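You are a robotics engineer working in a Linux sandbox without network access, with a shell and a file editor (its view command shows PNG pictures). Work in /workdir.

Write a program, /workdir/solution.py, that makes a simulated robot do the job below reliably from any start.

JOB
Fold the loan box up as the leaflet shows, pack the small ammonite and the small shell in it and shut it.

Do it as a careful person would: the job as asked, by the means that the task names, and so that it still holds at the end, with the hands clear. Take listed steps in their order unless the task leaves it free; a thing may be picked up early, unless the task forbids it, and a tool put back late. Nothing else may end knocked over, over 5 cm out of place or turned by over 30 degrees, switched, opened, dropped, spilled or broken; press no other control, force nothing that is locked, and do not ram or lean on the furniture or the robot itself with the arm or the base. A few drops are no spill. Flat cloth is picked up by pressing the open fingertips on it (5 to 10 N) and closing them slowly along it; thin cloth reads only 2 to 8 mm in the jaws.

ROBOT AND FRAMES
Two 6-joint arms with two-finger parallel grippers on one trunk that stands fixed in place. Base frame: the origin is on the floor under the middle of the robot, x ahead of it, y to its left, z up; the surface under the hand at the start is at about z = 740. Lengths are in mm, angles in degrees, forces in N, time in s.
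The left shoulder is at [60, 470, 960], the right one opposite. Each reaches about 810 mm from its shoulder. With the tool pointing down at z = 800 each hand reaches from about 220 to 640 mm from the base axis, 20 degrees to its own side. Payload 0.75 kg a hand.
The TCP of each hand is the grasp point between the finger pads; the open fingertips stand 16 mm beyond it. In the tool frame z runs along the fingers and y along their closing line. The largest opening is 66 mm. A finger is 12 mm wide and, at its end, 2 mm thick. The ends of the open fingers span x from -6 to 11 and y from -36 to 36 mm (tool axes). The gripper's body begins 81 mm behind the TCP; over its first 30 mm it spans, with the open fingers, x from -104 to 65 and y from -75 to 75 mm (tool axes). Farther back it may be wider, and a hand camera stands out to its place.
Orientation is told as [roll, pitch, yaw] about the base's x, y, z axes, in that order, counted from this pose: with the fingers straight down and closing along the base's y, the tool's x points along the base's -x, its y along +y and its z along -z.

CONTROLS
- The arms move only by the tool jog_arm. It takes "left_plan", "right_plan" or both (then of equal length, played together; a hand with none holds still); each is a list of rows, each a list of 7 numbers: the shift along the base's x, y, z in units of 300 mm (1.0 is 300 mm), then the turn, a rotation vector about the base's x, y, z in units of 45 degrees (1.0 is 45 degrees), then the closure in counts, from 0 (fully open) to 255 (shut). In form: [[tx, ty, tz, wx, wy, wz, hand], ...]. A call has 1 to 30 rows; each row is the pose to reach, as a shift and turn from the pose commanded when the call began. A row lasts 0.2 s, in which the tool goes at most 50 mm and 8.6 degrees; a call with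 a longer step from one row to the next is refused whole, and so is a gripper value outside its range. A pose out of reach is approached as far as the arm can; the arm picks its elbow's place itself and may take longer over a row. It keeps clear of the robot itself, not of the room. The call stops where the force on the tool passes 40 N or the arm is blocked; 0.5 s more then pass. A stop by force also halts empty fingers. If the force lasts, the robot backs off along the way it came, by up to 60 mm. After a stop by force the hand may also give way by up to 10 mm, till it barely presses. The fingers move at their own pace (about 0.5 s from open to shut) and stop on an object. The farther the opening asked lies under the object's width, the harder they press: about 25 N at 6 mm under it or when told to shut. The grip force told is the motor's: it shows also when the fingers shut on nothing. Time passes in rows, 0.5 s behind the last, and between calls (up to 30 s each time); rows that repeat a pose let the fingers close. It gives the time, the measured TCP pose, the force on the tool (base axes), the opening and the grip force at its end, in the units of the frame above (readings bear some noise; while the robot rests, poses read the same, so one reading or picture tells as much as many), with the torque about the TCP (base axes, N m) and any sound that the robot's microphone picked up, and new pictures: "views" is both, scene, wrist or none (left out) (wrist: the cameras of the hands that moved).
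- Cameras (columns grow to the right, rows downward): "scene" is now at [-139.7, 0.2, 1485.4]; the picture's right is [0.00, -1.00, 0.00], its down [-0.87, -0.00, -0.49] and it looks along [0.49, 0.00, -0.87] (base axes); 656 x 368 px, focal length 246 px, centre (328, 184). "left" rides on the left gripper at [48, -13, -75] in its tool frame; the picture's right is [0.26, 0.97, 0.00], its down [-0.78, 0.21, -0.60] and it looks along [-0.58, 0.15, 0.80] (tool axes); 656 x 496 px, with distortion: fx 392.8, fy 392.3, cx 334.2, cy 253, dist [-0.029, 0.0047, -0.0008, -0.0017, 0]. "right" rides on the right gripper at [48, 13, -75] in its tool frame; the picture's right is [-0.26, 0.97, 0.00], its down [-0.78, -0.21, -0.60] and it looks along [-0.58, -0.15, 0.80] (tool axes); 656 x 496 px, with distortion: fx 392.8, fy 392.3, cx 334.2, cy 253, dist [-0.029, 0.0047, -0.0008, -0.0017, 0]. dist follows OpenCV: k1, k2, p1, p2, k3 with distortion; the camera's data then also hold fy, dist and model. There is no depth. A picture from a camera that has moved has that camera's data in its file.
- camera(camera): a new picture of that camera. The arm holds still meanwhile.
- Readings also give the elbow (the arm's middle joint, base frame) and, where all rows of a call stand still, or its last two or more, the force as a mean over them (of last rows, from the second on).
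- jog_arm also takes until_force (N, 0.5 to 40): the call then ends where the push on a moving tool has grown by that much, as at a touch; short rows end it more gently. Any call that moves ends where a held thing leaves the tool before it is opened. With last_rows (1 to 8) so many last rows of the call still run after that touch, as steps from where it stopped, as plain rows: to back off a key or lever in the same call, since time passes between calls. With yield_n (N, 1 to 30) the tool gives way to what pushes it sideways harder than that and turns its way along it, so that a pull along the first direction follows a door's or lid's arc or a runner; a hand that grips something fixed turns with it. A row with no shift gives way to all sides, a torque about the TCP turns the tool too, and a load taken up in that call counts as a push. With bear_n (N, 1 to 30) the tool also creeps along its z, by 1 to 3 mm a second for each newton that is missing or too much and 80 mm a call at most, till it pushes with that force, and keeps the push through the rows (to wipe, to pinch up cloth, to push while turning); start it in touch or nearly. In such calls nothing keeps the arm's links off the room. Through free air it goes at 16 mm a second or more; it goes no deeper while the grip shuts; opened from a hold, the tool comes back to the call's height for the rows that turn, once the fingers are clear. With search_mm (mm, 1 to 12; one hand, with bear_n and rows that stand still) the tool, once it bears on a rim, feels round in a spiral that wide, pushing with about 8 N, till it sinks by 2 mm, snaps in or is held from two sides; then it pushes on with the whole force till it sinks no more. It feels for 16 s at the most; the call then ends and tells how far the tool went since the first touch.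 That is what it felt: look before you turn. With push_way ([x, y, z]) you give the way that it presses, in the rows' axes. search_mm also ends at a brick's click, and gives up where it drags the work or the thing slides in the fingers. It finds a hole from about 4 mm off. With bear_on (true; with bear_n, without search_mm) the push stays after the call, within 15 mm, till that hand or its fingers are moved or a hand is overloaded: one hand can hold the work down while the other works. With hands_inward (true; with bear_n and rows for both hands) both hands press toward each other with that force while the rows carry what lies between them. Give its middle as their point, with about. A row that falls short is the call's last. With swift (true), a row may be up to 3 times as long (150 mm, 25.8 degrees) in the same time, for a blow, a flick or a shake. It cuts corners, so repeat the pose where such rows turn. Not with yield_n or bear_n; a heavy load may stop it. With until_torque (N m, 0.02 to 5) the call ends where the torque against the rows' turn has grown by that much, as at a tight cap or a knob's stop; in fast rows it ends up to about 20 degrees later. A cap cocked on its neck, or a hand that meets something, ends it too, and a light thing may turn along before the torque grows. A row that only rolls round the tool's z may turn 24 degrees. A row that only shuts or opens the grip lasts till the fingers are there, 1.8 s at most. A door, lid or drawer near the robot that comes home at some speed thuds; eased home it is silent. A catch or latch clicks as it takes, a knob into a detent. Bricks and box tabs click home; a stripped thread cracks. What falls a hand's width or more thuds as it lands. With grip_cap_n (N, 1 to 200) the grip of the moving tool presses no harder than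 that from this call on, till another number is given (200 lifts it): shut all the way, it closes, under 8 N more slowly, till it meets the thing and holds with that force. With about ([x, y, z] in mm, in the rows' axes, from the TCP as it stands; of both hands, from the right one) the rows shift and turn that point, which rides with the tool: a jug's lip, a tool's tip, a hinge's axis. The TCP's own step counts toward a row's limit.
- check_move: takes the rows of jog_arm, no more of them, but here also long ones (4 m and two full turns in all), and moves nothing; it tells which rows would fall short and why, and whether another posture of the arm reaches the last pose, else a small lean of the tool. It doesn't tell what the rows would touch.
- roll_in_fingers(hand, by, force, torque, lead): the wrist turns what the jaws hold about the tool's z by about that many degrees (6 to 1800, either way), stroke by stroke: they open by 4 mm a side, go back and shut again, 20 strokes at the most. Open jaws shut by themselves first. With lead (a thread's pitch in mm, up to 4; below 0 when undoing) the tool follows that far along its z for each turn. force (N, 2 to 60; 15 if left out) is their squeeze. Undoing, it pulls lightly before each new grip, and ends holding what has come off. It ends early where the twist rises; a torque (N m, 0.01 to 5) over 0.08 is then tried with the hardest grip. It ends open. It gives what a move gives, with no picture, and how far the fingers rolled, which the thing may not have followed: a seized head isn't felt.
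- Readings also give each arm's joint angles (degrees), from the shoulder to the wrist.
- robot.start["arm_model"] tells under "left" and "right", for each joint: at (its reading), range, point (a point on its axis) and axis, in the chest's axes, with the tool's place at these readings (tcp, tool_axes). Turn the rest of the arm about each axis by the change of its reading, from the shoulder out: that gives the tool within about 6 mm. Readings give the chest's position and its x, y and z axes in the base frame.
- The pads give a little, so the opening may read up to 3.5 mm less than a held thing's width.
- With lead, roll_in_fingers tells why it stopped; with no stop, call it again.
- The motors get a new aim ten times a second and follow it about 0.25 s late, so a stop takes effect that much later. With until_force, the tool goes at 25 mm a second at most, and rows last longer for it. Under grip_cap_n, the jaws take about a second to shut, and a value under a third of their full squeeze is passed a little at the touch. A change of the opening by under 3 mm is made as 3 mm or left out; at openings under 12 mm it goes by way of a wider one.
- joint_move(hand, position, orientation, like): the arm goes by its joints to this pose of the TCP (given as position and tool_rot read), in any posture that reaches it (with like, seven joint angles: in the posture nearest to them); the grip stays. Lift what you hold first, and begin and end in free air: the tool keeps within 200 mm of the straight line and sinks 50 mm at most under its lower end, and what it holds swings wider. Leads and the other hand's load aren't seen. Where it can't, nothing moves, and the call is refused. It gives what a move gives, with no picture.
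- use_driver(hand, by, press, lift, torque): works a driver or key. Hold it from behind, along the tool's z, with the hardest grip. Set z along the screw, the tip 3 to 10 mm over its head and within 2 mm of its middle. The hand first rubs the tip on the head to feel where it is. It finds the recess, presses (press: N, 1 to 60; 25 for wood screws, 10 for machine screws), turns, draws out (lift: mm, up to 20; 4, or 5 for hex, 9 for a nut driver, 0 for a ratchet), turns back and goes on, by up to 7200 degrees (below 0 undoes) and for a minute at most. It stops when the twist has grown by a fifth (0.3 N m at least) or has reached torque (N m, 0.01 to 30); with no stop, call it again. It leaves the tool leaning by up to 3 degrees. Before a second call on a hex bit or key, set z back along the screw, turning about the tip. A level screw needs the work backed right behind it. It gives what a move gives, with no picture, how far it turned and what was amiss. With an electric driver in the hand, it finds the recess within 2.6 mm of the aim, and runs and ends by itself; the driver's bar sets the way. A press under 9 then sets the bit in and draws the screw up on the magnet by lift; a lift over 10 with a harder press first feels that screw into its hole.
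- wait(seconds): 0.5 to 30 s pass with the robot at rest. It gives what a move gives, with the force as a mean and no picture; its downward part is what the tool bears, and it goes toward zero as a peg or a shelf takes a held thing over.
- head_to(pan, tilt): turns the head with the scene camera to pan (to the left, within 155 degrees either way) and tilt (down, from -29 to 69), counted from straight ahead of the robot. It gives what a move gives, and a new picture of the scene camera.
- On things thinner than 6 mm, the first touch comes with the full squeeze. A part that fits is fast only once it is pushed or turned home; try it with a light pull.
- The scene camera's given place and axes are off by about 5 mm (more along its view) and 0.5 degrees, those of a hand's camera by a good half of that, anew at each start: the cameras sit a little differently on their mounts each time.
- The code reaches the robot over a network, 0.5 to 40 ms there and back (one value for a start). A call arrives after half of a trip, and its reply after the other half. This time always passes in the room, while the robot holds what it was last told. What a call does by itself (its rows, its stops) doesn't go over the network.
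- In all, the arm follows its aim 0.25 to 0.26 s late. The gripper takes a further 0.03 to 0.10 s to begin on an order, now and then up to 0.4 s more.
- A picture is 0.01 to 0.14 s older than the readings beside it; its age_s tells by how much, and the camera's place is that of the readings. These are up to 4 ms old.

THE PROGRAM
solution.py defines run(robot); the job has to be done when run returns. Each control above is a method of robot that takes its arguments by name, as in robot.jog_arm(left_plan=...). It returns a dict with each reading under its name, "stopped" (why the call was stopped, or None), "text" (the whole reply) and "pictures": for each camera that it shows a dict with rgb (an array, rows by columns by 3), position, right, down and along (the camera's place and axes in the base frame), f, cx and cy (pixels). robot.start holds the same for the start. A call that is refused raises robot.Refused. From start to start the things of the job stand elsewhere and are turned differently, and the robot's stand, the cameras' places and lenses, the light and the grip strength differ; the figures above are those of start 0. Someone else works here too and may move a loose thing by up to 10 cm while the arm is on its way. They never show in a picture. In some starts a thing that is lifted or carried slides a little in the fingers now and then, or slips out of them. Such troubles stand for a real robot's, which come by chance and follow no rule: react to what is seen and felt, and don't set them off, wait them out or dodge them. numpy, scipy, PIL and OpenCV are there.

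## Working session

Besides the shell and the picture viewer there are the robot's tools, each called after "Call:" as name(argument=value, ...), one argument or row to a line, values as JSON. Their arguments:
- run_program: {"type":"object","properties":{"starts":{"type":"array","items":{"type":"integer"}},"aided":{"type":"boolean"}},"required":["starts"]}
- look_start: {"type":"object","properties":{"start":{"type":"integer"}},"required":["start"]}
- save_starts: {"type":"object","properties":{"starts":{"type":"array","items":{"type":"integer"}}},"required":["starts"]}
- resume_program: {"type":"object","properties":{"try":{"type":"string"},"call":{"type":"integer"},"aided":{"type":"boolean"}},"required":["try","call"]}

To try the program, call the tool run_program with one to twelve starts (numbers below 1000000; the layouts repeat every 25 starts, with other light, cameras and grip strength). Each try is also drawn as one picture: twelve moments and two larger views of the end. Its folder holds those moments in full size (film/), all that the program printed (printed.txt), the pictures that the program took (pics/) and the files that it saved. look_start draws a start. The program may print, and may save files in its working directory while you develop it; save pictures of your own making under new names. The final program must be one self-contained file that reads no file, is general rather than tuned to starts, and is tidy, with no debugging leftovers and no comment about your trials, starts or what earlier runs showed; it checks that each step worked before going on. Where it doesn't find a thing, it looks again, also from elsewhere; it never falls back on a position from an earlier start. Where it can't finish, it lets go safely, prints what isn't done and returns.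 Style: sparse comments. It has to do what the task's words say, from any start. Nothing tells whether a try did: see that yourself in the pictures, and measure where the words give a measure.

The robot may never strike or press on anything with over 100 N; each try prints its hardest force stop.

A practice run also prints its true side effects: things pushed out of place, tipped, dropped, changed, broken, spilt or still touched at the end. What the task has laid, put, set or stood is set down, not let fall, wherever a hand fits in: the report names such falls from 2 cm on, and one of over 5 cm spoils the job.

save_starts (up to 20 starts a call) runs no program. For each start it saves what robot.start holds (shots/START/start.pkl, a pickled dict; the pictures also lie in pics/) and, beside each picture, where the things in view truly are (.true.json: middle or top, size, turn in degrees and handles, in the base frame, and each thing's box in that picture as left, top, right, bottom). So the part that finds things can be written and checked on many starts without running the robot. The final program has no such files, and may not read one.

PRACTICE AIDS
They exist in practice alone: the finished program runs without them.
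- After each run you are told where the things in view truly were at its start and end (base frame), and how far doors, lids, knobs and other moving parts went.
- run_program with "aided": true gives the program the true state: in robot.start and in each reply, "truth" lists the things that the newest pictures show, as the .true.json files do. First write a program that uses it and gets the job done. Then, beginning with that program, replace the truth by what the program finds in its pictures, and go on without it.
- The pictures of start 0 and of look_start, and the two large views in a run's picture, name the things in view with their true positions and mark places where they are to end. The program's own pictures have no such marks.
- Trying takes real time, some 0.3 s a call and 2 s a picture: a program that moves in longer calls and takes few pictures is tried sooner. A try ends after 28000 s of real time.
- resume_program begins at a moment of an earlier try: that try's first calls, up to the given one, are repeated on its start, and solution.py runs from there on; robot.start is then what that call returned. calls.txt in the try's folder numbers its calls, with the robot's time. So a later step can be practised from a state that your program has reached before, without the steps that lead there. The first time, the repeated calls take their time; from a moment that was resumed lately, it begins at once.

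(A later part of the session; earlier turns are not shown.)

```bash
cd /workdir && ls -la . src dev runs && wc -l src/*.py dev/*.py && cat src/a_kin.py src/b_box.py
```

```text
.:
total 4708
drwxr-xr-x  9 agent agent    4096 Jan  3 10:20 .
drwxr-xr-x 22 root  root     4096 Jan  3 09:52 ..
drwxr-xr-x  2 agent agent    4096 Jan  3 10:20 __pycache__
drwxr-xr-x  2 agent agent    4096 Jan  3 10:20 dev
-rw-r--r--  1 agent agent 1215457 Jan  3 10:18 m.png
-rw-r--r--  1 agent agent 1967915 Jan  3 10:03 m2.png
-rw-r--r--  1 agent agent 1563445 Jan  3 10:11 mosaic.png
drwxr-xr-x  2 agent agent    4096 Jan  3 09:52 pics
drwxr-xr-x  6 agent agent    4096 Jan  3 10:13 runs
drwxr-xr-x 27 agent agent    4096 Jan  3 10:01 shots
-rw-r--r--  1 agent agent   31489 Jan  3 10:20 solution.py
drwxr-xr-x  2 agent agent    4096 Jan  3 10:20 src
drwxr-xr-x  3 agent agent    4096 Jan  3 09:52 start0

dev:
total 188
drwxr-xr-x 2 agent agent  4096 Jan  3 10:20 .
drwxr-xr-x 9 agent agent  4096 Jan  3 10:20 ..
-rw-r--r-- 1 agent agent  4275 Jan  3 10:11 ba.py
-rw-r--r-- 1 agent agent 39492 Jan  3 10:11 bacams.pkl
-rw-r--r-- 1 agent agent  1305 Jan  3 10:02 base.py
-rw-r--r-- 1 agent agent 37724 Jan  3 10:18 cal1.pkl
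-rw-r--r-- 1 agent agent 37724 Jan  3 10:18 cal8.pkl
-rw-r--r-- 1 agent agent  2404 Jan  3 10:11 calib.py
-rw-r--r-- 1 agent agent  1906 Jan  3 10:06 collect.py
-rw-r--r-- 1 agent agent  1629 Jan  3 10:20 dbg.py
-rw-r--r-- 1 agent agent  2022 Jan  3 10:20 exp.py
-rw-r--r-- 1 agent agent  1490 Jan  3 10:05 geo.py
-rw-r--r-- 1 agent agent  1401 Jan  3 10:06 kin.py
-rw-r--r-- 1 agent agent   227 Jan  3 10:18 lib.py
-rwxr-xr-x 1 agent agent   115 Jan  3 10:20 mk.sh
-rw-r--r-- 1 agent agent  3746 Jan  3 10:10 mosaic.py
-rw-r--r-- 1 agent agent   213 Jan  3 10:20 t.py
-rw-r--r-- 1 agent agent  1045 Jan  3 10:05 top.py
-rw-r--r-- 1 agent agent   728 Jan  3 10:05 truepose.npy

runs:
total 24
drwxr-xr-x 6 agent agent 4096 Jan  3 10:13 .
drwxr-xr-x 9 agent agent 4096 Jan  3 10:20 ..
drwxr-xr-x 4 agent agent 4096 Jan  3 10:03 003_start0
drwxr-xr-x 4 agent agent 4096 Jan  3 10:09 004_start1
drwxr-xr-x 4 agent agent 4096 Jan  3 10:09 004_start8
drwxr-xr-x 4 agent agent 4096 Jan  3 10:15 005_start1

src:
total 44
drwxr-xr-x 2 agent agent  4096 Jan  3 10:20 .
drwxr-xr-x 9 agent agent  4096 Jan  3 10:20 ..
-rw-r--r-- 1 agent agent  3320 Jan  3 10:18 a_kin.py
-rw-r--r-- 1 agent agent  4752 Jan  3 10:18 b_box.py
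-rw-r--r-- 1 agent agent 12388 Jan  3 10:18 c_vision.py
-rw-r--r-- 1 agent agent  7378 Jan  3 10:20 d_rig.py
  103 src/a_kin.py
   92 src/b_box.py
  242 src/c_vision.py
  150 src/d_rig.py
   54 dev/ba.py
   26 dev/base.py
   33 dev/calib.py
   32 dev/collect.py
   25 dev/dbg.py
   34 dev/exp.py
   31 dev/geo.py
   27 dev/kin.py
    4 dev/lib.py
   60 dev/mosaic.py
    4 dev/t.py
   18 dev/top.py
  935 total
"""Folds the loan box, packs the two fossils and shuts it. Lengths in mm, forces in N."""
import cv2
import numpy as np
from scipy.ndimage import map_coordinates
from scipy.spatial.transform import Rotation

TABLE = 740.0
HANDS = ("left", "right")
X, Y, Z = np.eye(3)
rad, deg = np.radians, np.degrees


class Trouble(Exception):
    """A step cannot be finished."""


def vec(*v):
    return np.array(v, float)


def unit(v):
    return v / np.linalg.norm(v, axis=-1, keepdims=True)


def rot(w):
    return cv2.Rodrigues(np.asarray(w, float))[0]


def rotvec(R):
    return Rotation.from_matrix(R).as_rotvec()


def wrap(a):
    return (a + np.pi) % (2 * np.pi) - np.pi


# ---------------------------------------------------------------- kinematics

SIDE = {"left": -1, "right": 1}
UPPER_ARM, ELBOW_BEND, FOREARM, HAND = 305.94, np.arctan2(60, 300), 300.0, 199.7
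WRIST_TO_TOOL = np.array([[0, 0, 1.0], [0, 1, 0], [-1, 0, 0]])
DOWN = np.diag([-1.0, 1, -1])


def shoulder(hand):
    return vec(60, -470 * SIDE[hand], 960)


def chain(hand, q):
    """TCP, tool axes, and a point on and the direction of each joint's axis."""
    s, top = SIDE[hand], shoulder(hand)
    waist = rot(Z * s * q[0])
    elbow = top + waist @ rot(Y * (q[1] + ELBOW_BEND)) @ Z * UPPER_ARM
    fore = waist @ rot(Y * (q[1] + q[2] - np.pi / 2))
    wrist = elbow + fore[:, 0] * FOREARM
    rolled = fore @ rot(X * s * q[3])
    pitched = rolled @ rot(Y * q[4])
    R = pitched @ rot(X * s * q[5]) @ WRIST_TO_TOOL
    points = np.array([top, top, elbow, wrist, wrist, wrist])
    axes = np.array([s * Z, waist[:, 1], waist[:, 1], s * fore[:, 0], rolled[:, 1], s * pitched[:, 0]])
    return wrist + R[:, 2] * HAND, R, points, axes


def forward(hand, q):
    return chain(hand, q)[:2]


def inverse(hand, p, R):
    """Joint angles for a pose; beyond reach, those of the stretched arm."""
    s = SIDE[hand]
    d = p - R[:, 2] * HAND - shoulder(hand)
    azimuth, span = np.arctan2(d[1], d[0]), min(np.linalg.norm(d), UPPER_ARM + FOREARM - 0.1)
    lift = np.arccos((UPPER_ARM ** 2 + span ** 2 - FOREARM ** 2) / (2 * UPPER_ARM * span))
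    bend = np.arccos((UPPER_ARM ** 2 + FOREARM ** 2 - span ** 2) / (2 * UPPER_ARM * FOREARM))
    q1 = np.arctan2(np.hypot(d[0], d[1]), d[2]) - lift - ELBOW_BEND
    q2 = np.pi - bend + ELBOW_BEND
    M = (rot(Z * azimuth) @ rot(Y * (q1 + q2 - np.pi / 2))).T @ R @ WRIST_TO_TOOL.T
    return vec(s * azimuth, q1, q2, s * np.arctan2(M[1, 0], -M[2, 0]),
               np.arccos(np.clip(M[0, 0], -1, 1)), s * np.arctan2(M[0, 1], M[0, 2]))


def jacobian(hand, q):
    p, _, points, axes = chain(hand, q)
    return np.vstack([np.cross(axes, p - points).T, axes.T])


def weight_torques(hand, q):
    _, R, points, axes = chain(hand, q)
    links = ((0.8, points[1:3].mean(0), 2), (0.75, points[2:4].mean(0), 3), (0.9, points[3] + R @ vec(-15, 0, 90), 6))
    return sum((axes * np.cross(at - points, -9.81e-3 * kg * Z)).sum(1) * (np.arange(6) < n) for kg, at, n in links)


def read_pose(reply, hand):
    R = Rotation.from_euler("xyz", reply[hand + "_tool_rot"], degrees=True).as_matrix() @ DOWN
    return vec(*reply[hand + "_position"]), R


def tool_axes(pointing, closing):
    z = unit(vec(*pointing))
    y = unit(vec(*closing) - z * (z @ closing))
    return np.column_stack([np.cross(y, z), y, z])


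# ---------------------------------------------------------------- the box
# Box frame: origin in the middle of the floor panel, x to its right side, y to its lid.

CARD = 3.0
HALF_X, HALF_Y, WALL = 81.5, 69.1, 49.2
FRONT_TOP, INNER_TOP, INNER_END = -118.2, -124.9, -172.3
LID_ROOT, LID_END, FLAP_END = 118.1, 246.1, 287.9
EAR_ROOT, WING_ROOT, WING_END = 65.7, 77.1, 118.4


class Panel:
    """A convex piece of the blank. Its outline starts and ends on its hinge; `cut` marks the free edges."""

    def __init__(self, parent, pivot, outward, outline, cut, marks=()):
        self.parent = parent
        self.pivot = vec(*pivot, 0)
        self.outward = vec(*outward, 0)
        self.axis = np.cross(self.outward, Z)
        self.outline = np.array([(*p, 0) for p in outline], float)
        along = np.roll(self.outline, -1, 0) - self.outline
        self.normals = unit(np.cross(along, Z))
        self.normals *= np.sign(((self.outline - self.outline.mean(0)) * self.normals).sum(1))[:, None]
        edges = [(self.outline[i], self.outline[i] + along[i], self.normals[i]) for i in cut]
        edges += [(vec(*a, 0), vec(*b, 0), vec(*n, 0)) for a, b, n in marks]
        spots = []
        for a, b, n in edges:
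            length = np.linalg.norm(b - a)
            spots += [(a + (b - a) * s / length, n) for s in np.linspace(2, length - 2, max(2, int(length / 3)))]
        self.rim, self.rim_normals = np.array(spots).reshape(-1, 2, 3).transpose(1, 0, 2)


def box_panels():
    def both(half):
        return half + [(-x, y) for x, y in reversed(half)]

    slots = [((s * 27, y), (s * 63, y), (0, n)) for s in (1, -1) for y, n in ((-60.3, -1), (-64.8, 1))]
    tabs = [((s * a, y), (s * b, y), (0, -1)) for s in (1, -1)
            for a, b, y in ((0, 27, INNER_END), (29.5, 60.5, -175.3), (63, 76, INNER_END))]
    panels = {
        "floor": Panel(None, (0, 0), (0, 0), both([(HALF_X, -HALF_Y), (HALF_X, HALF_Y)]), (), slots),
        "front": Panel("floor", (0, -HALF_Y), (0, -1), both([(83.2, -HALF_Y), (83.2, FRONT_TOP)]), (0, 2)),
        "top": Panel("front", (0, FRONT_TOP), (0, -1), both([(79.2, FRONT_TOP), (78.9, INNER_TOP)]), (0, 2)),
        "inner": Panel("top", (0, INNER_TOP), (0, -1), both([(78.9, INNER_TOP), (76.1, INNER_END)]), (0, 2), tabs),
        "back": Panel("floor", (0, HALF_Y), (0, 1), both([(81.7, HALF_Y), (81.7, LID_ROOT)]), (0, 2)),
        "lid": Panel("back", (0, LID_ROOT), (0, 1), both([(77.9, LID_ROOT), (77.9, LID_END)]), ()),
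        "flap": Panel("lid", (0, LID_END), (0, 1), both([(72.8, LID_END), (60.8, FLAP_END)]), (0, 1, 2)),
    }
    wing = [(WING_ROOT, 124.9), (85.4, 126.6), (93.7, 132.2), (102.2, 141.6), (110.6, 154.7),
            (WING_END, 170.3), (WING_END, 224.6), (WING_ROOT, 240.7)]
    for s, name in ((1, "right"), (-1, "left")):
        def mirrored(outline):
            return [(s * x, y) for x, y in outline]

        panels[name + " side"] = Panel("floor", (s * HALF_X, 0), (s, 0), mirrored(
            [(HALF_X, -66.3), (130.9, -66.3), (130.9, 66.3), (HALF_X, 66.3)]), (1,))
        for t, end, reach in ((-1, "front", 125.9), (1, "back", 122.7)):
            ear = [(85, EAR_ROOT), (85, reach), (119, reach), (129, reach - 20.2), (129, EAR_ROOT)]
            panels[f"{name} {end} ear"] = Panel(name + " side", (s * 106.7, t * EAR_ROOT), (0, t),
                                                mirrored([(x, t * y) for x, y in ear]), range(4))
        panels[name + " wing"] = Panel("lid", (s * WING_ROOT, 182.3), (s, 0), mirrored(wing), range(7))
    return panels


PANELS = box_panels()
HINGES = [name for name in PANELS if name != "floor"]


def panel_frames(angles, origin=np.zeros(3), axes=np.eye(3)):
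    """For each panel, (R, t) that takes a point of the flat blank to where it is."""
    frames = {"floor": (axes, origin)}
    for name in HINGES:
        panel = PANELS[name]
        R, t = frames[panel.parent]
        fold = rot(panel.axis * angles.get(name, 0.0))
        frames[name] = (R @ fold, t + R @ (panel.pivot - fold @ panel.pivot))
    return frames


def hidden(points, owner, eye, frames):
    """Which points a panel other than their own hides from the eye."""
    out = np.zeros(len(points), bool)
    for i, (name, (R, t)) in enumerate(frames.items()):
        panel = PANELS[name]
        e, p = (eye - t) @ R, (points - t) @ R
        for face in (-CARD / 2, CARD / 2):
            crosses = ((e[2] - face) * (p[:, 2] - face) < 0) & (np.abs(p[:, 2]) > CARD / 2 + 0.3) & (owner != i)
            hit = e + (p[crosses] - e) * ((e[2] - face) / (e[2] - p[crosses, 2]))[:, None]
            inside = (((hit[:, None] - panel.outline) * panel.normals).sum(2) < 1.0).all(1)
            out[np.flatnonzero(crosses)[inside]] = True
    return out
```

```bash
cd /workdir && cat src/c_vision.py src/d_rig.py
```

```text
# ---------------------------------------------------------------- seeing

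class View:
    """One picture with the readings that belong to it."""

    def __init__(self, name, reply, readings):
        data = reply["pictures"][name]
        self.name = name
        self.rgb = data["rgb"].astype(np.float32)
        self.given = vec(*data["position"]), np.column_stack([data["right"], data["down"], data["along"]])
        self.focal = vec(data["f"], data.get("fy", data["f"]))
        self.centre = vec(data["cx"], data["cy"])
        self.dist = np.zeros(5) if data.get("dist") is None else vec(*data["dist"])
        self.q = inverse(name, *read_pose(readings, name)) if name in HANDS else None
        smooth = cv2.GaussianBlur(self.rgb, (0, 0), 1.0)
        self.warmth = (smooth[..., 0] - smooth[..., 2]) / (smooth.sum(2) + 30)
        dark = (smooth.max(2) < 0.33 * np.percentile(smooth.max(2), 90)) & (smooth[..., 0] - smooth[..., 2] < 22)
        size = 9 if name in HANDS else 3
        self.robot = cv2.dilate(cv2.morphologyEx(dark.astype(np.uint8), cv2.MORPH_OPEN, np.ones((size, size))),
                                np.ones((size - 2, size - 2))) > 0

    def pixels(self, local):
        depth = np.maximum(local[..., 2], 1e-3)
        x, y = np.clip(local[..., 0] / depth, -2, 2), np.clip(local[..., 1] / depth, -2, 2)
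        k1, k2, p1, p2, k3 = self.dist
        r = x * x + y * y
        g = 1 + r * (k1 + r * (k2 + r * k3))
        bent = np.stack([x * g + 2 * p1 * x * y + p2 * (r + 2 * x * x),
                         y * g + 2 * p2 * x * y + p1 * (r + 2 * y * y)], -1)
        return np.where(local[..., 2:] > 10, bent * self.focal + self.centre, -1e4)

    def project(self, camera, points):
        return self.pixels((points - camera[0]) @ camera[1])

    def sample(self, image, at, outside=np.nan):
        return map_coordinates(image, [at[..., 1], at[..., 0]], order=1, cval=outside)


class Map:
    """A view laid flat on a level plane: rows run along x, columns along y."""

    def __init__(self, view, camera, low, high, step, height=TABLE):
        self.low, self.step = vec(*low), step
        x, y = np.meshgrid(np.arange(low[0], high[0], step), np.arange(low[1], high[1], step), indexing="ij")
        self.points = np.stack([x, y, np.full_like(x, height)], -1)
        at = view.project(camera, self.points).astype(np.float32)

        def lay(image):
            return cv2.remap(image, at[..., 0], at[..., 1], cv2.INTER_LINEAR)

        self.rgb, self.warmth = lay(view.rgb), lay(view.warmth)
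        self.seen = lay((~view.robot).astype(np.float32)) > 0.99

    def cell(self, points):
        return ((np.asarray(points)[..., :2] - self.low) / self.step)[..., ::-1]

    def fill(self, polygons):
        mask = np.zeros(self.seen.shape, np.uint8)
        for polygon in polygons:
            cv2.fillPoly(mask, [np.round(self.cell(polygon) * 16).astype(np.int32)], 1, shift=4)
        return mask > 0

    def card(self):
        """+1 where it is warm like card, -1 where it is grey like the mat, 0 where the robot hides it."""
        values = self.warmth[self.seen]
        if values.size < 50:
            return np.zeros(self.seen.shape, np.float32)
        scaled = np.clip((values + 0.1) * 640, 0, 255).astype(np.uint8)
        split = cv2.threshold(scaled, 0, 1, cv2.THRESH_OTSU)[0] / 640 - 0.1
        return (np.clip((self.warmth - split) / 0.02, -1, 1) * self.seen).astype(np.float32)


def match_blank(flat, yaws):
    """The flat blank's best (score, x, y, yaw) in a map; a blank in full view scores 1."""
    half = int(320 / flat.step)
    image = cv2.copyMakeBorder(flat.card(), half, half, half, half, cv2.BORDER_CONSTANT)
    best = (-np.inf, 0, 0, 0)
    for yaw in yaws:
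        shape = np.zeros((2 * half + 1,) * 2, np.uint8)
        for panel in PANELS.values():
            corners = (panel.outline @ rot(Z * yaw).T)[:, 1::-1] / flat.step + half
            cv2.fillPoly(shape, [np.round(corners * 16).astype(np.int32)], 1, shift=4)
        disc = cv2.getStructuringElement(cv2.MORPH_ELLIPSE, (int(24 / flat.step) * 2 + 1,) * 2)
        ring, core = cv2.dilate(shape, disc) - shape, cv2.erode(shape, disc)
        pattern = shape - 0.8 * core - ring
        _, score, _, at = cv2.minMaxLoc(cv2.matchTemplate(image, pattern.astype(np.float32), cv2.TM_CCORR))
        best = max(best, (score / np.abs(pattern).sum(), *(flat.low + vec(at[1], at[0]) * flat.step), yaw))
    return best


# The state: errors of each arm (joints, foot, camera mount), of the scene camera, the box's pose, its hinges,
# and a small error of the camera that is new for each picture.
SLOT = {"left": slice(0, 18), "right": slice(18, 36), "scene": slice(36, 42)}
BOX, FOLDS, SHAKE = slice(42, 48), slice(48, 48 + len(HINGES)), slice(48 + len(HINGES), 54 + len(HINGES))
ARM_SPREAD = np.r_[rad([1.2, 0.5, 0.5, 3, 3, 2]), 7, 4, 2, rad([0.3, 0.3, 0.01]), 2, 2, 2.5, rad([0.4, 0.4, 0.8])]
SCENE_SPREAD = np.r_[4, 4, 8, rad([0.5, 0.5, 0.5])]
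SHAKE_SPREAD = np.r_[0.25, 0.25, 0.25, rad([0.06, 0.06, 0.06])]


class World:
    """Keeps one estimate of where the arms, the cameras and the box truly are, and refines it with each picture."""

    def __init__(self, start):
        self.x = np.zeros(SHAKE.stop)
        self.x[BOX.start + 2] = TABLE + CARD / 2
        box = np.r_[300, 300, 0.1, rad([0.03, 0.03, 90])]
        self.P = np.diag(np.r_[ARM_SPREAD, ARM_SPREAD, SCENE_SPREAD, box, np.full(len(HINGES), 1e-3), SHAKE_SPREAD] ** 2)
        self.mount = {}
        for hand in HANDS:
            (p, R), (eye, axes) = read_pose(start, hand), View(hand, start, start).given
            self.mount[hand] = (eye - p) @ R, rot(rotvec(R.T @ axes))

    def tool(self, hand, q, x=None):
        c = (self.x if x is None else x)[SLOT[hand]]
        p, R = forward(hand, q + c[:6])
        lean = rot(c[9:12])
        return shoulder(hand) + c[6:9] + lean @ (p - shoulder(hand)), lean @ R

    def joints(self, hand, p, R):
        c = self.x[SLOT[hand]]
        lean = rot(c[9:12])
        return inverse(hand, shoulder(hand) + (p - shoulder(hand) - c[6:9]) @ lean, lean.T @ R) - c[:6]

    def camera(self, view, x=None):
        x = self.x if x is None else x
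        eye, axes = view.given
        if view.name in HANDS:
            p, R = self.tool(view.name, view.q, x)
            eye, axes = p + R @ self.mount[view.name][0], R @ self.mount[view.name][1]
        error = x[SLOT[view.name]][-6:] + x[SHAKE]
        return eye + axes @ error[:3], axes @ rot(error[3:])

    def box(self, x=None):
        b = (self.x if x is None else x)[BOX]
        return b[:3].copy(), rot(vec(b[3], b[4], 0)) @ rot(Z * b[5])

    def angles(self, x=None):
        return dict(zip(HINGES, (self.x if x is None else x)[FOLDS]))

    def angle(self, name):
        return deg(self.angles()[name])

    def frames(self, x=None):
        return panel_frames(self.angles(x), *self.box(x))

    def assume(self, index, value, spread):
        self.x[index] = value
        self.P[index, :] = self.P[:, index] = 0
        self.P[index, index] = spread ** 2

    def assume_box(self, x, y, yaw, spread=10.0):
        for i, value, s in ((0, x, spread), (1, y, spread), (5, yaw, spread / 150)):
            self.assume(BOX.start + i, value, s)

    def assume_fold(self, name, angle, spread):
        self.assume(FOLDS.start + HINGES.index(name), rad(angle), rad(spread))

    def rim(self, x, eye):
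        """The visible points on the cut edges: their panel, place on the flat blank and outward normal there."""
        frames, owner, spots, normals = self.frames(x), [], [], []
        for i, (name, (R, t)) in enumerate(frames.items()):
            panel = PANELS[name]
            owner += [i] * len(panel.rim)
            spots.append(panel.rim + Z * CARD / 2 * np.sign((eye - t) @ R[:, 2]))
            normals.append(panel.rim_normals)
        owner, spots, normals = np.array(owner), np.vstack(spots), np.vstack(normals)
        shown = ~hidden(self.place(x, owner, spots), owner, eye, frames)
        return owner[shown], spots[shown], normals[shown]

    def place(self, x, owner, spots):
        R, t = map(np.array, zip(*self.frames(x).values()))
        return np.einsum("nij,nj->ni", R[owner], spots) + t[owner]

    def edges(self, view, x, image, reach):
        """Looks across each visible cut edge for the step from card to something darker."""
        camera = self.camera(view, x)
        owner, spots, normals = self.rim(x, camera[0])
        at, along, out = (view.project(camera, self.place(x, owner, spots + d))
                          for d in (0, np.cross(Z, normals) * 0.5, normals * 0.5))
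        across = (along - at)[:, ::-1] * (1, -1)
        across /= np.linalg.norm(across, axis=1, keepdims=True) + 1e-9
        across *= np.sign(((out - at) * across).sum(1))[:, None]
        steps = np.arange(-reach - 1, reach + 1.01, 0.5)
        profile = view.sample(image, at[:, None] + across[:, None] * steps[:, None])
        clear = np.isfinite(profile[:, len(steps) // 2 - 2:len(steps) // 2 + 3]).all(1)
        drop = np.nan_to_num(profile[:, :-4] - profile[:, 4:])
        k, n = np.clip(drop.argmax(1), 1, drop.shape[1] - 2), np.arange(len(at))
        a, b, c = drop[n, k - 1], drop[n, k], drop[n, k + 1]
        offset = steps[k + 2] + 0.5 * np.clip(0.5 * (a - c) / np.minimum(a - 2 * b + c, -1e-6), -1, 1)
        found = b > 12
        return owner[found], spots[found], (at + across * offset[:, None])[found], across[found], clear.sum()

    def solve(self, view, x, owner, spots, at, across, scale):
        """Robust Gauss-Newton steps on the distances of the model's points from the lines seen."""
        def misfit(x):
            return ((view.project(self.camera(view, x), self.place(x, owner, spots)) - at) * across).sum(1)

        prior = np.linalg.inv(self.P)
        loose = [i for i in range(FOLDS.start, FOLDS.stop) if self.P[i, i] > 2e-6]
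        step = np.minimum(np.sqrt(np.diag(self.P)) * 1e-2, 1e-4)
        r, J = misfit(x), np.zeros((len(at), len(x)))
        for i in np.r_[SLOT[view.name], BOX, loose, SHAKE].astype(int):
            J[:, i] = (misfit(x + np.eye(len(x))[i] * step[i]) - r) / step[i]
        change = np.zeros(len(x))
        for _ in range(6):
            weight = 1 / (1 + ((r + J @ change) / scale) ** 2) / (2 * scale) ** 2
            information = prior + J.T @ (J * weight[:, None])
            change = -np.linalg.solve(information, J.T @ (weight * r) + prior @ (x - self.x))
        return x + change, information, r + J @ change

    def align(self, view):
        """A first fit of a view of the flat blank that may be some centimetres off."""
        x, y, _, _, _, yaw = self.x[BOX]
        flat = Map(view, self.camera(view), (x - 340, y - 340), (x + 340, y + 340), 4.0)
        _, x, y, yaw = match_blank(flat, yaw + rad(np.arange(-9, 10, 3)))
        spots = np.array([(a, b, 0) for a in (-100, 0, 100) for b in (-150, 0, 150)], float)
        at = view.project(self.camera(view), vec(x, y, TABLE) + spots @ rot(Z * yaw).T)
        shown = (np.abs(at - view.centre) < view.centre * 1.3).all(1)
        spots, at, x = np.repeat(spots[shown], 2, 0), np.repeat(at[shown], 2, 0), self.x
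        for _ in range(2):
            x = self.solve(view, x, np.zeros(len(at), int), spots, at, np.tile(np.eye(2), (len(at) // 2, 1)), 4.0)[0]
        return x

    def update(self, view, rough=False):
        """Takes a picture into the estimate if the box's edges fit it; tells whether they did."""
        x = self.align(view) if rough else self.x
        warm, red = (np.where(view.robot, np.nan, image) for image in (600 * view.warmth, view.rgb[..., 0]))
        size = 1.0 if view.name in HANDS else 0.4
        for image, reach, scale in ((warm, 24, 5), (warm, 12, 2.5), (red, 6, 1), (red, 3, 0.5), (red, 3, 0.4)):
            *found, expected = self.edges(view, x, image, max(2, round(reach * size)))
            if len(found[0]) < 25:
                return False
            x, information, r = self.solve(view, x, *found, max(scale * size, 0.4))
        self.quality = (np.abs(r) < 1).sum(), expected
        if (np.abs(r) < 1).sum() < max(40, 0.55 * expected):
            return False
        self.x, self.P = x, np.linalg.inv(information)
        for i, spread in zip(range(SHAKE.start, SHAKE.stop), SHAKE_SPREAD):
            self.assume(i, 0, spread)
        return True


# ---------------------------------------------------------------- moving

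OPEN = 66.0
TIP_Z, TIP_X = 15.2, (-1.5, 8.5)
STIFFNESS = vec(110, 240, 220, 30, 90, 20)  # N m per radian
JOINT_LOW, JOINT_HIGH = rad([-100, -60, 24, -150, 14, -168]), rad([100, 67, 165, 150, 118, 168])


class Pose:
    """Where a hand is truly to be, with its opening and the force it is to exert."""

    def __init__(self, p, R, gap=OPEN, push=(0, 0, 0)):
        self.p, self.R, self.gap, self.push = vec(*p), R, gap, vec(*push)

    def shifted(self, by=(0, 0, 0), gap=None, push=(0, 0, 0)):
        return Pose(self.p + by, self.R, self.gap if gap is None else gap, push)

    def toward(self, other, share):
        return Pose(self.p + (other.p - self.p) * share, rot(rotvec(other.R @ self.R.T) * share) @ self.R,
                    self.gap + (other.gap - self.gap) * share, self.push + (other.push - self.push) * share)


class Servo:
    """Learns how far each joint of an arm lags its command by friction and weight, and commands that much more."""

    def __init__(self, hand, reply):
        self.hand = hand
        self.q = inverse(hand, *read_pose(reply, hand))
        self.friction, self.sag, self.trim = rad([0.2, 0.7, 0.48, 0.17, 0.15, 0.35]), rad([0, 0.16, 0.14, 0.7, 0, 0.7]), np.zeros(6)
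        self.P = np.diag(np.r_[np.zeros(6), rad([0.08, 0.2, 0.15, 0.08, 0.1, 0.12]), rad([0, 0.04, 0.08, 0.4, 0.3, 0.5]), np.zeros(6)] ** 2)
        self.way = np.zeros(6)
        self.aim = forward(hand, self.q - self.sag * weight_torques(hand, self.q))
        self.P[:6, :6] = np.diag(np.r_[3, 3, 4, rad([0.5, 0.5, 0.5])] ** 2)

    def reset(self, reply):
        self.aim, self.way = read_pose(reply, self.hand), np.zeros(6)
        self.P[:6, :] = self.P[:, :6] = 0
        self.P[:6, :6] = np.diag(np.r_[3, 3, 6, rad([0.7, 0.7, 0.7])] ** 2)

    def rows(self, joints, poses):
        """The rows of one call that lead through these joint angles."""
        (p0, R0), at, rows = self.aim, self.q.copy(), []
        self.sliding = np.zeros(6)
        for q, pose in zip(joints, poses):
            moves = np.abs(q - at) > rad(0.06)
            self.way = np.where(moves, np.sign(q - at), self.way)
            self.sliding = np.where(moves, np.where(self.sliding * self.way < 0, 0, self.sliding) + q - at, self.sliding)
            at = np.where(moves, q, at)
            load = jacobian(self.hand, q)[:3].T @ pose.push / 1000 / STIFFNESS
            self.aim = forward(self.hand, q + self.way * self.friction - self.sag * weight_torques(self.hand, q) + self.trim + load)
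            rows.append([*((self.aim[0] - p0) / 300).tolist(), *(deg(rotvec(self.aim[1] @ R0.T)) / 45).tolist(),
                         float(np.clip(255 * (1 - pose.gap / OPEN), 0, 255))])
        return rows

    def learn(self, q):
        """Takes in where a move through free air ended."""
        p, R = self.aim
        weight, moved = weight_torques(self.hand, q), min(1.0, np.linalg.norm(q - self.q))
        self.trim *= 1 - moved
        fade = np.r_[np.ones(18), np.full(6, 1 - moved)]
        self.P = self.P * fade * fade[:, None] + np.diag(np.r_[np.zeros(18), np.full(6, rad(0.1) ** 2 * (2 * moved + 0.05))])
        commanded = inverse(self.hand, p, R)
        turn = np.eye(6)
        turn[3:, 3:] = R
        use = np.abs(self.sliding) > rad(0.1)
        H = np.hstack([-np.linalg.pinv(jacobian(self.hand, commanded)) @ turn, np.diag(self.way), -np.diag(weight), np.eye(6)])[use]
        miss = (commanded - q - self.way * self.friction + self.sag * weight - self.trim)[use]
        spread = H @ self.P @ H.T
        noise = rad(0.08) ** 2
        noise = noise + np.maximum(0, miss ** 2 / 4 - np.diag(spread) - noise)
        gain = self.P @ H.T @ np.linalg.inv(spread + np.diag(noise))
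        change = gain @ miss
        self.P = self.P - gain @ H @ self.P
        self.aim = p + change[:3], R @ rot(change[3:6])
        self.friction = np.maximum(self.friction + change[6:12], rad(0.03))
        self.sag, self.trim = self.sag + change[12:18], self.trim + change[18:]


class Rig:
    """The robot, moved in true coordinates."""

    def __init__(self, robot):
        self.robot, self.reply = robot, robot.start
        self.world = World(robot.start)
        self.servo = {hand: Servo(hand, robot.start) for hand in HANDS}
        self.goal = {hand: self.pose(hand) for hand in HANDS}

    def pose(self, hand):
        return Pose(*self.world.tool(hand, self.servo[hand].q), self.reply[hand + "_finger_gap"])

    def force(self, hand):
        return vec(*self.reply[hand + "_contact_force"])

    def play(self, paths, free=True, **options):
        """Plays one pose per row; tells whether all rows ran."""
        count = max(map(len, paths.values()))
        for first in range(0, count, 30):
            plans = {}
            for hand, path in paths.items():
                poses = [path[min(i, len(path) - 1)] for i in range(first, min(first + 30, count))]
                plans[hand + "_plan"] = self.servo[hand].rows([self.world.joints(hand, s.p, s.R) for s in poses], poses)
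                self.goal[hand] = poses[-1]
            self.reply = self.robot.jog_arm(**plans, **options)
            stopped = self.reply["stopped"]
            for hand, servo in self.servo.items():
                q = inverse(hand, *read_pose(self.reply, hand))
                if hand in paths and stopped:
                    servo.reset(self.reply)
                elif hand in paths and free:
                    servo.learn(q)
                servo.q = q
            if stopped:
                self.goal.update({hand: self.pose(hand).shifted(gap=self.goal[hand].gap) for hand in paths})
                return False
        return True

    def between(self, hand, a, b, step):
        """Rows along a straight line, turning the tool the way the joints can."""
        qa, qb = self.world.joints(hand, a.p, a.R), self.world.joints(hand, b.p, b.R)
        turns = [forward(hand, qa + (qb - qa) * s)[1] for s in np.linspace(0, 1, 5)]
        turn = sum(np.linalg.norm(rotvec(A @ B.T)) for A, B in zip(turns, turns[1:]))
        n = int(max(1, np.ceil(np.linalg.norm(b.p - a.p) / step), np.ceil(deg(turn) / min(5.5, step / 2)), np.ceil(abs(b.gap - a.gap) / 22)))
        poses = [a.toward(b, (i + 1) / n) for i in range(n)]
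        if turn > rad(45):
            for i, pose in enumerate(poses):
                pose.R = self.world.tool(hand, qa + (qb - qa) * (i + 1) / n)[1]
        return poses

    def path(self, hand, poses, step):
        return [s for a, b in zip([self.goal[hand], *poses], poses) for s in self.between(hand, a, b, step)]

    def move(self, hand, *poses, step=30.0, free=True, **options):
        return self.play({hand: self.path(hand, poses, step)}, free, **options)

    def settle(self, hand, within=0.8, tries=4):
        for _ in range(tries):
            if np.linalg.norm(self.pose(hand).p - self.goal[hand].p) < within:
                break
            self.play({hand: [self.goal[hand]]})

    def view(self, name):
        return View(name, self.robot.camera(camera=name), self.reply)


def tip(R, gap=0.0, finger=0):
    """From the TCP to the lowest corner of a fingertip (finger: its sign along the tool's y)."""
    share = np.clip(0.5 - 3 * R[2, 0], 0, 1)
    return R @ vec(TIP_X[0] + (TIP_X[1] - TIP_X[0]) * share, finger * gap / 2, TIP_Z)
```

```bash
cd /workdir && cat dev/mk.sh dev/dbg.py dev/exp.py dev/lib.py
```

```text
#!/bin/bash
cd /workdir; cat src/*.py dev/dbg.py dev/${1:-exp}.py > solution.py; python3 -m py_compile solution.py
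import pickle
np.set_printoptions(precision=1,suppress=True,linewidth=200)
class Spy:
    def __init__(s,robot): s.r=robot; s.start=robot.start; s.Refused=robot.Refused; s.log=[]; s.n=0; s.truth={}; s.see(robot.start)
    def see(s,r):
        for t in r.get('truth') or []: s.truth[t['name']]=t
        s.fresh={t['name'] for t in r.get('truth') or []}
    def __getattr__(s,name):
        def f(**kw):
            r=getattr(s.r,name)(**kw); s.n+=1; s.see(r); s.log.append((name,kw,r))
            odd=[l for l in r['text'].split('\n') if not l.startswith(('left_','right_','time','chest','head','left joints','right joints'))]
            if odd: print(f'   [{s.n}]',' | '.join(odd)[:330])
            return r
        return f
    def folds(s,all=False):
        return {n[9:].replace('right ','r').replace('left ','l'):round(t['now']) for n,t in s.truth.items() if 'now' in t and n.startswith('loan') and (all or n in s.fresh) and abs(t['now'])>.6}
    def box(s):
        t=s.truth.get('loan box'); return t and (t['centre'],t['yaw'],t['tilt'])
def save_state(rig,spy,name):
    pickle.dump(dict(world=rig.world.__dict__,servo={h:s.__dict__ for h,s in rig.servo.items()},goal={h:g.__dict__ for h,g in rig.goal.items()}),open(name+'.pkl','wb')); print('STATE',name,'call',spy.n)
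def load_state(rig,path):
    d=pickle.load(open(path,'rb')); rig.world.__dict__.update(d['world'])
    for h in HANDS: rig.servo[h].__dict__.update(d['servo'][h]); rig.goal[h].__dict__.update(d['goal'][h])
def lean(az,tilt,closing):
    a,t=rad(az),rad(tilt); return tool_axes((np.sin(t)*np.cos(a),np.sin(t)*np.sin(a),-np.cos(t)),vec(*closing))
def run(robot):
    spy=Spy(robot); rig=Rig(spy); w=rig.world
    w.x,w.P=pickle.load(open('/workdir/dev/cal1.pkl','rb'))
    o,B=w.box(); bx,by=B[:,0],B[:,1]; print(o)
    def show(tag,h):
        p=rig.pose(h); print(tag,'err',(p.p-rig.goal[h].p)@B,'tcp',(p.p-o)@B,'F',rig.force(h)@B,spy.folds(),spy.box())
    Rl=lean(-80,45,-bx); Rr=lean(100,25,-bx)
    print(deg(w.joints('left',o,Rl)),deg(w.joints('right',o,Rr)))
    Rr=lean(100,25,bx); print(deg(w.joints('right',o,Rr)))
    rig.goal={h:rig.pose(h) for h in HANDS}
    hold=Pose(o+B@vec(20,-45,1.5)-tip(Rl),Rl)
    rig.move('right',Pose((380,-260,900),Rr)); show('r','right')
    rig.move('left',hold.shifted(Z*100)); show('l','left')
    rig.move('left',hold.shifted(Z*10)); show('l','left'); rig.settle('left'); show('l','left')
    rig.move('left',hold.shifted(push=-8*Z),step=3,free=False); show('hold','left')
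    f=1 if Rr[:,1]@bx<0 else -1
    def at(r,th,push=0,dz=0):
        d=vec(-np.cos(rad(th)),0,np.sin(rad(th)))
        return Pose(o+B@(vec(-HALF_X,25,dz)+d*r)-tip(Rr,OPEN,f),Rr,push=-push*(B@d))
    rig.move('right',at(56,0,dz=60)); show('r','right')
    rig.move('right',at(56,0,dz=5)); show('r','right'); rig.settle('right'); show('r','right')
    spy.camera(camera='scene')
    save_state(rig,spy,'a')
    rig.move('right',at(56,0,dz=-1.5),step=2,free=False); show('down','right')
    rig.move('right',at(49.4,0,2,dz=-1.5),step=2,free=False); show('in','right')
    for th in range(5,45,5):
        rig.move('right',at(49.4,th,2,dz=-1.5),step=2,free=False); show(th,'right')
    spy.camera(camera='scene'); spy.camera(camera='right'); print(spy.folds())
    for r,th in((45,55),(40,70),(38,90),(38,100),(38,110),(38,120),(38,100),(38,80),(38,60),(38,40)):
        rig.move('right',at(r,th),step=5,free=False); show(th,'right')
        if th==120: spy.camera(camera='scene')
    spy.camera(camera='scene'); print(spy.folds())
    spy.wait(seconds=20); spy.camera(camera='scene'); print(spy.folds())
    pickle.dump(spy.log,open('log.pkl','wb'))
import glob,pickle,time,json,os,sys
for f in sorted(glob.glob('/workdir/src/*.py')): exec(compile(open(f).read(),f,'exec'))
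np.set_printoptions(precision=2,suppress=True,linewidth=200)
TRUE=np.load('/workdir/dev/truepose.npy')
```

```bash
cd /workdir && sed -i 's/Rl=lean(-80,45,-bx)/Rl=lean(-80,38,-bx)/' dev/exp.py && dev/mk.sh && python3 -c "
import numpy as np; print(np.load('dev/truepose.npy').round(0))" && cat shots/1/pics/*scene*.true.json | head -c 2500; ls shots/1/pics
```

```text
[[ 353. -214.    1.]
 [ 360.  -92.   -3.]
 [ 461.  -87.    3.]
 [ 355.  -44.    2.]
 [ 440. -141.    3.]
 [ 426. -197.    3.]
 [ 380. -123.    3.]
 [ 385. -104.    2.]
 [ 367. -132.    3.]
 [ 348. -144.   -3.]
 [ 310. -188.    3.]
 [ 257.  -97.    3.]
 [ 341. -188.    3.]
 [ 381. -114.    3.]
 [ 275.  -99.    3.]
 [ 369.  -97.   -3.]
 [ 240.  -86.   -3.]
 [ 324. -149.   -3.]
 [ 443.  -95.   -3.]
 [ 388. -184.   -3.]
 [ 301. -240.    3.]
 [ 312. -139.   -3.]
 [ 401. -141.   -3.]
 [ 358. -119.   -3.]
 [ 358.   67.   -3.]]
{"time_s": 0.0, "things": [{"name": "loan box", "centre": [360.0, -92.0, 741.0], "size": [163.0, 138.0, 3.0], "yaw": -170.0, "tilt": 0, "foot_top_z": [740.0, 743.0], "box": [346, 200, 388, 238]}, {"name": "small ammonite", "centre": [420.0, 243.0, 751.0], "size": [48.0, 43.0, 23.0], "yaw": -99.0, "tilt": 0, "foot_top_z": [740.0, 763.0], "box": [281, 194, 293, 204]}, {"name": "loan box inside", "top": [360.0, -94.0, 743.0], "size": [136.0, 101.0], "yaw": -170.0}, {"name": "small shell", "centre": [359.0, 117.0, 751.0], "size": [49.0, 44.0, 23.0], "yaw": 174.0, "tilt": 0, "foot_top_z": [740.0, 763.0], "box": [308, 207, 320, 219]}, {"name": "loan box right side", "centre": [255.0, -110.0, 741.0], "moves": "turns", "axis": [-0.17, 0.98, 0.0], "pivot": [279.0, -106.0, 741.0], "now": -0.0, "shut_open": [90.0, 0.0], "box": [353, 235, 391, 250]}, {"name": "loan box back wall", "centre": [376.0, -184.0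, 741.0], "moves": "turns", "axis": [-0.98, -0.17, 0.0], "pivot": [372.0, -160.0, 741.0], "now": -0.0, "shut_open": [90.0, 0.0], "box": [379, 199, 401, 235]}, {"name": "loan box front wall", "centre": [343.0, 1.0, 741.0], "moves": "turns", "axis": [0.98, 0.17, 0.0], "pivot": [348.0, -24.0, 741.0], "now": -0.0, "shut_open": [90.0, 0.0], "box": [334, 202, 352, 239]}, {"name": "loan box right back ear", "centre": [271.0, -202.0, 741.0], "handles": [[279.0, -222.0, 741.0]], "moves": "turns", "axis": [-0.98, -0.17, 0.0], "pivot": [266.0, -175.0, 741.0], "now": 0.0, "shut_open": [90.0, 0.0], "box": [388, 235, 405, 247]}, {"name": "loan box wall top", "centre": [339.0, 28.0, 741.0], "moves": "turns", "axis": [0.98, 0.17, 0.0], "pivot": [339.0, 24.0, 741.0], "now": -0.0, "shut_open": [90.0, 0.0], "box": [333, 204, 339, 238]}, {"name": "loan box right front ear", "centre": [239.0, -17.0, 741.0], "handles": [[239.0, 6.0, 741.0]], "moves": "turns", "axis": [0.98, 0.17, 0.0], "pivot": [243.0, -46.0, 741.0], "now": -0.0, "shut_open": [90.0, 0.0], "box": [337, 238, 355, 250]}, {"name": "loan box left side", "centre": [464.0, -73.0, 741.0], "moves": "turns", "axis": [0.17, -0.98, 0.0], "pivot": [440.0, -78.0, 741.0], "now": -0.0, "shut_open": [90.0, 0.0], "box": [345, 191, 377, 202]}, {"name": "loan box inner wall", "centre": [334.0, 55.0, 741.0], "handles": [[331.0, 71.0, 741.0]], "moves": "turns", "axis": [0.98, 0.17, 0.0], "pivot": [338.0, 31.0, 741.0], "now": 0.0, "shut_open": [90.0, 0.0], "box": [322, 204, 337, 238]}, {"name": "loan box left back ear", "centre": [480.0, -165.0,000_left.json
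000_left.png
000_left.true.json
000_right.json
000_right.png
000_right.true.json
000_scene.json
000_scene.png
000_scene.true.json
```

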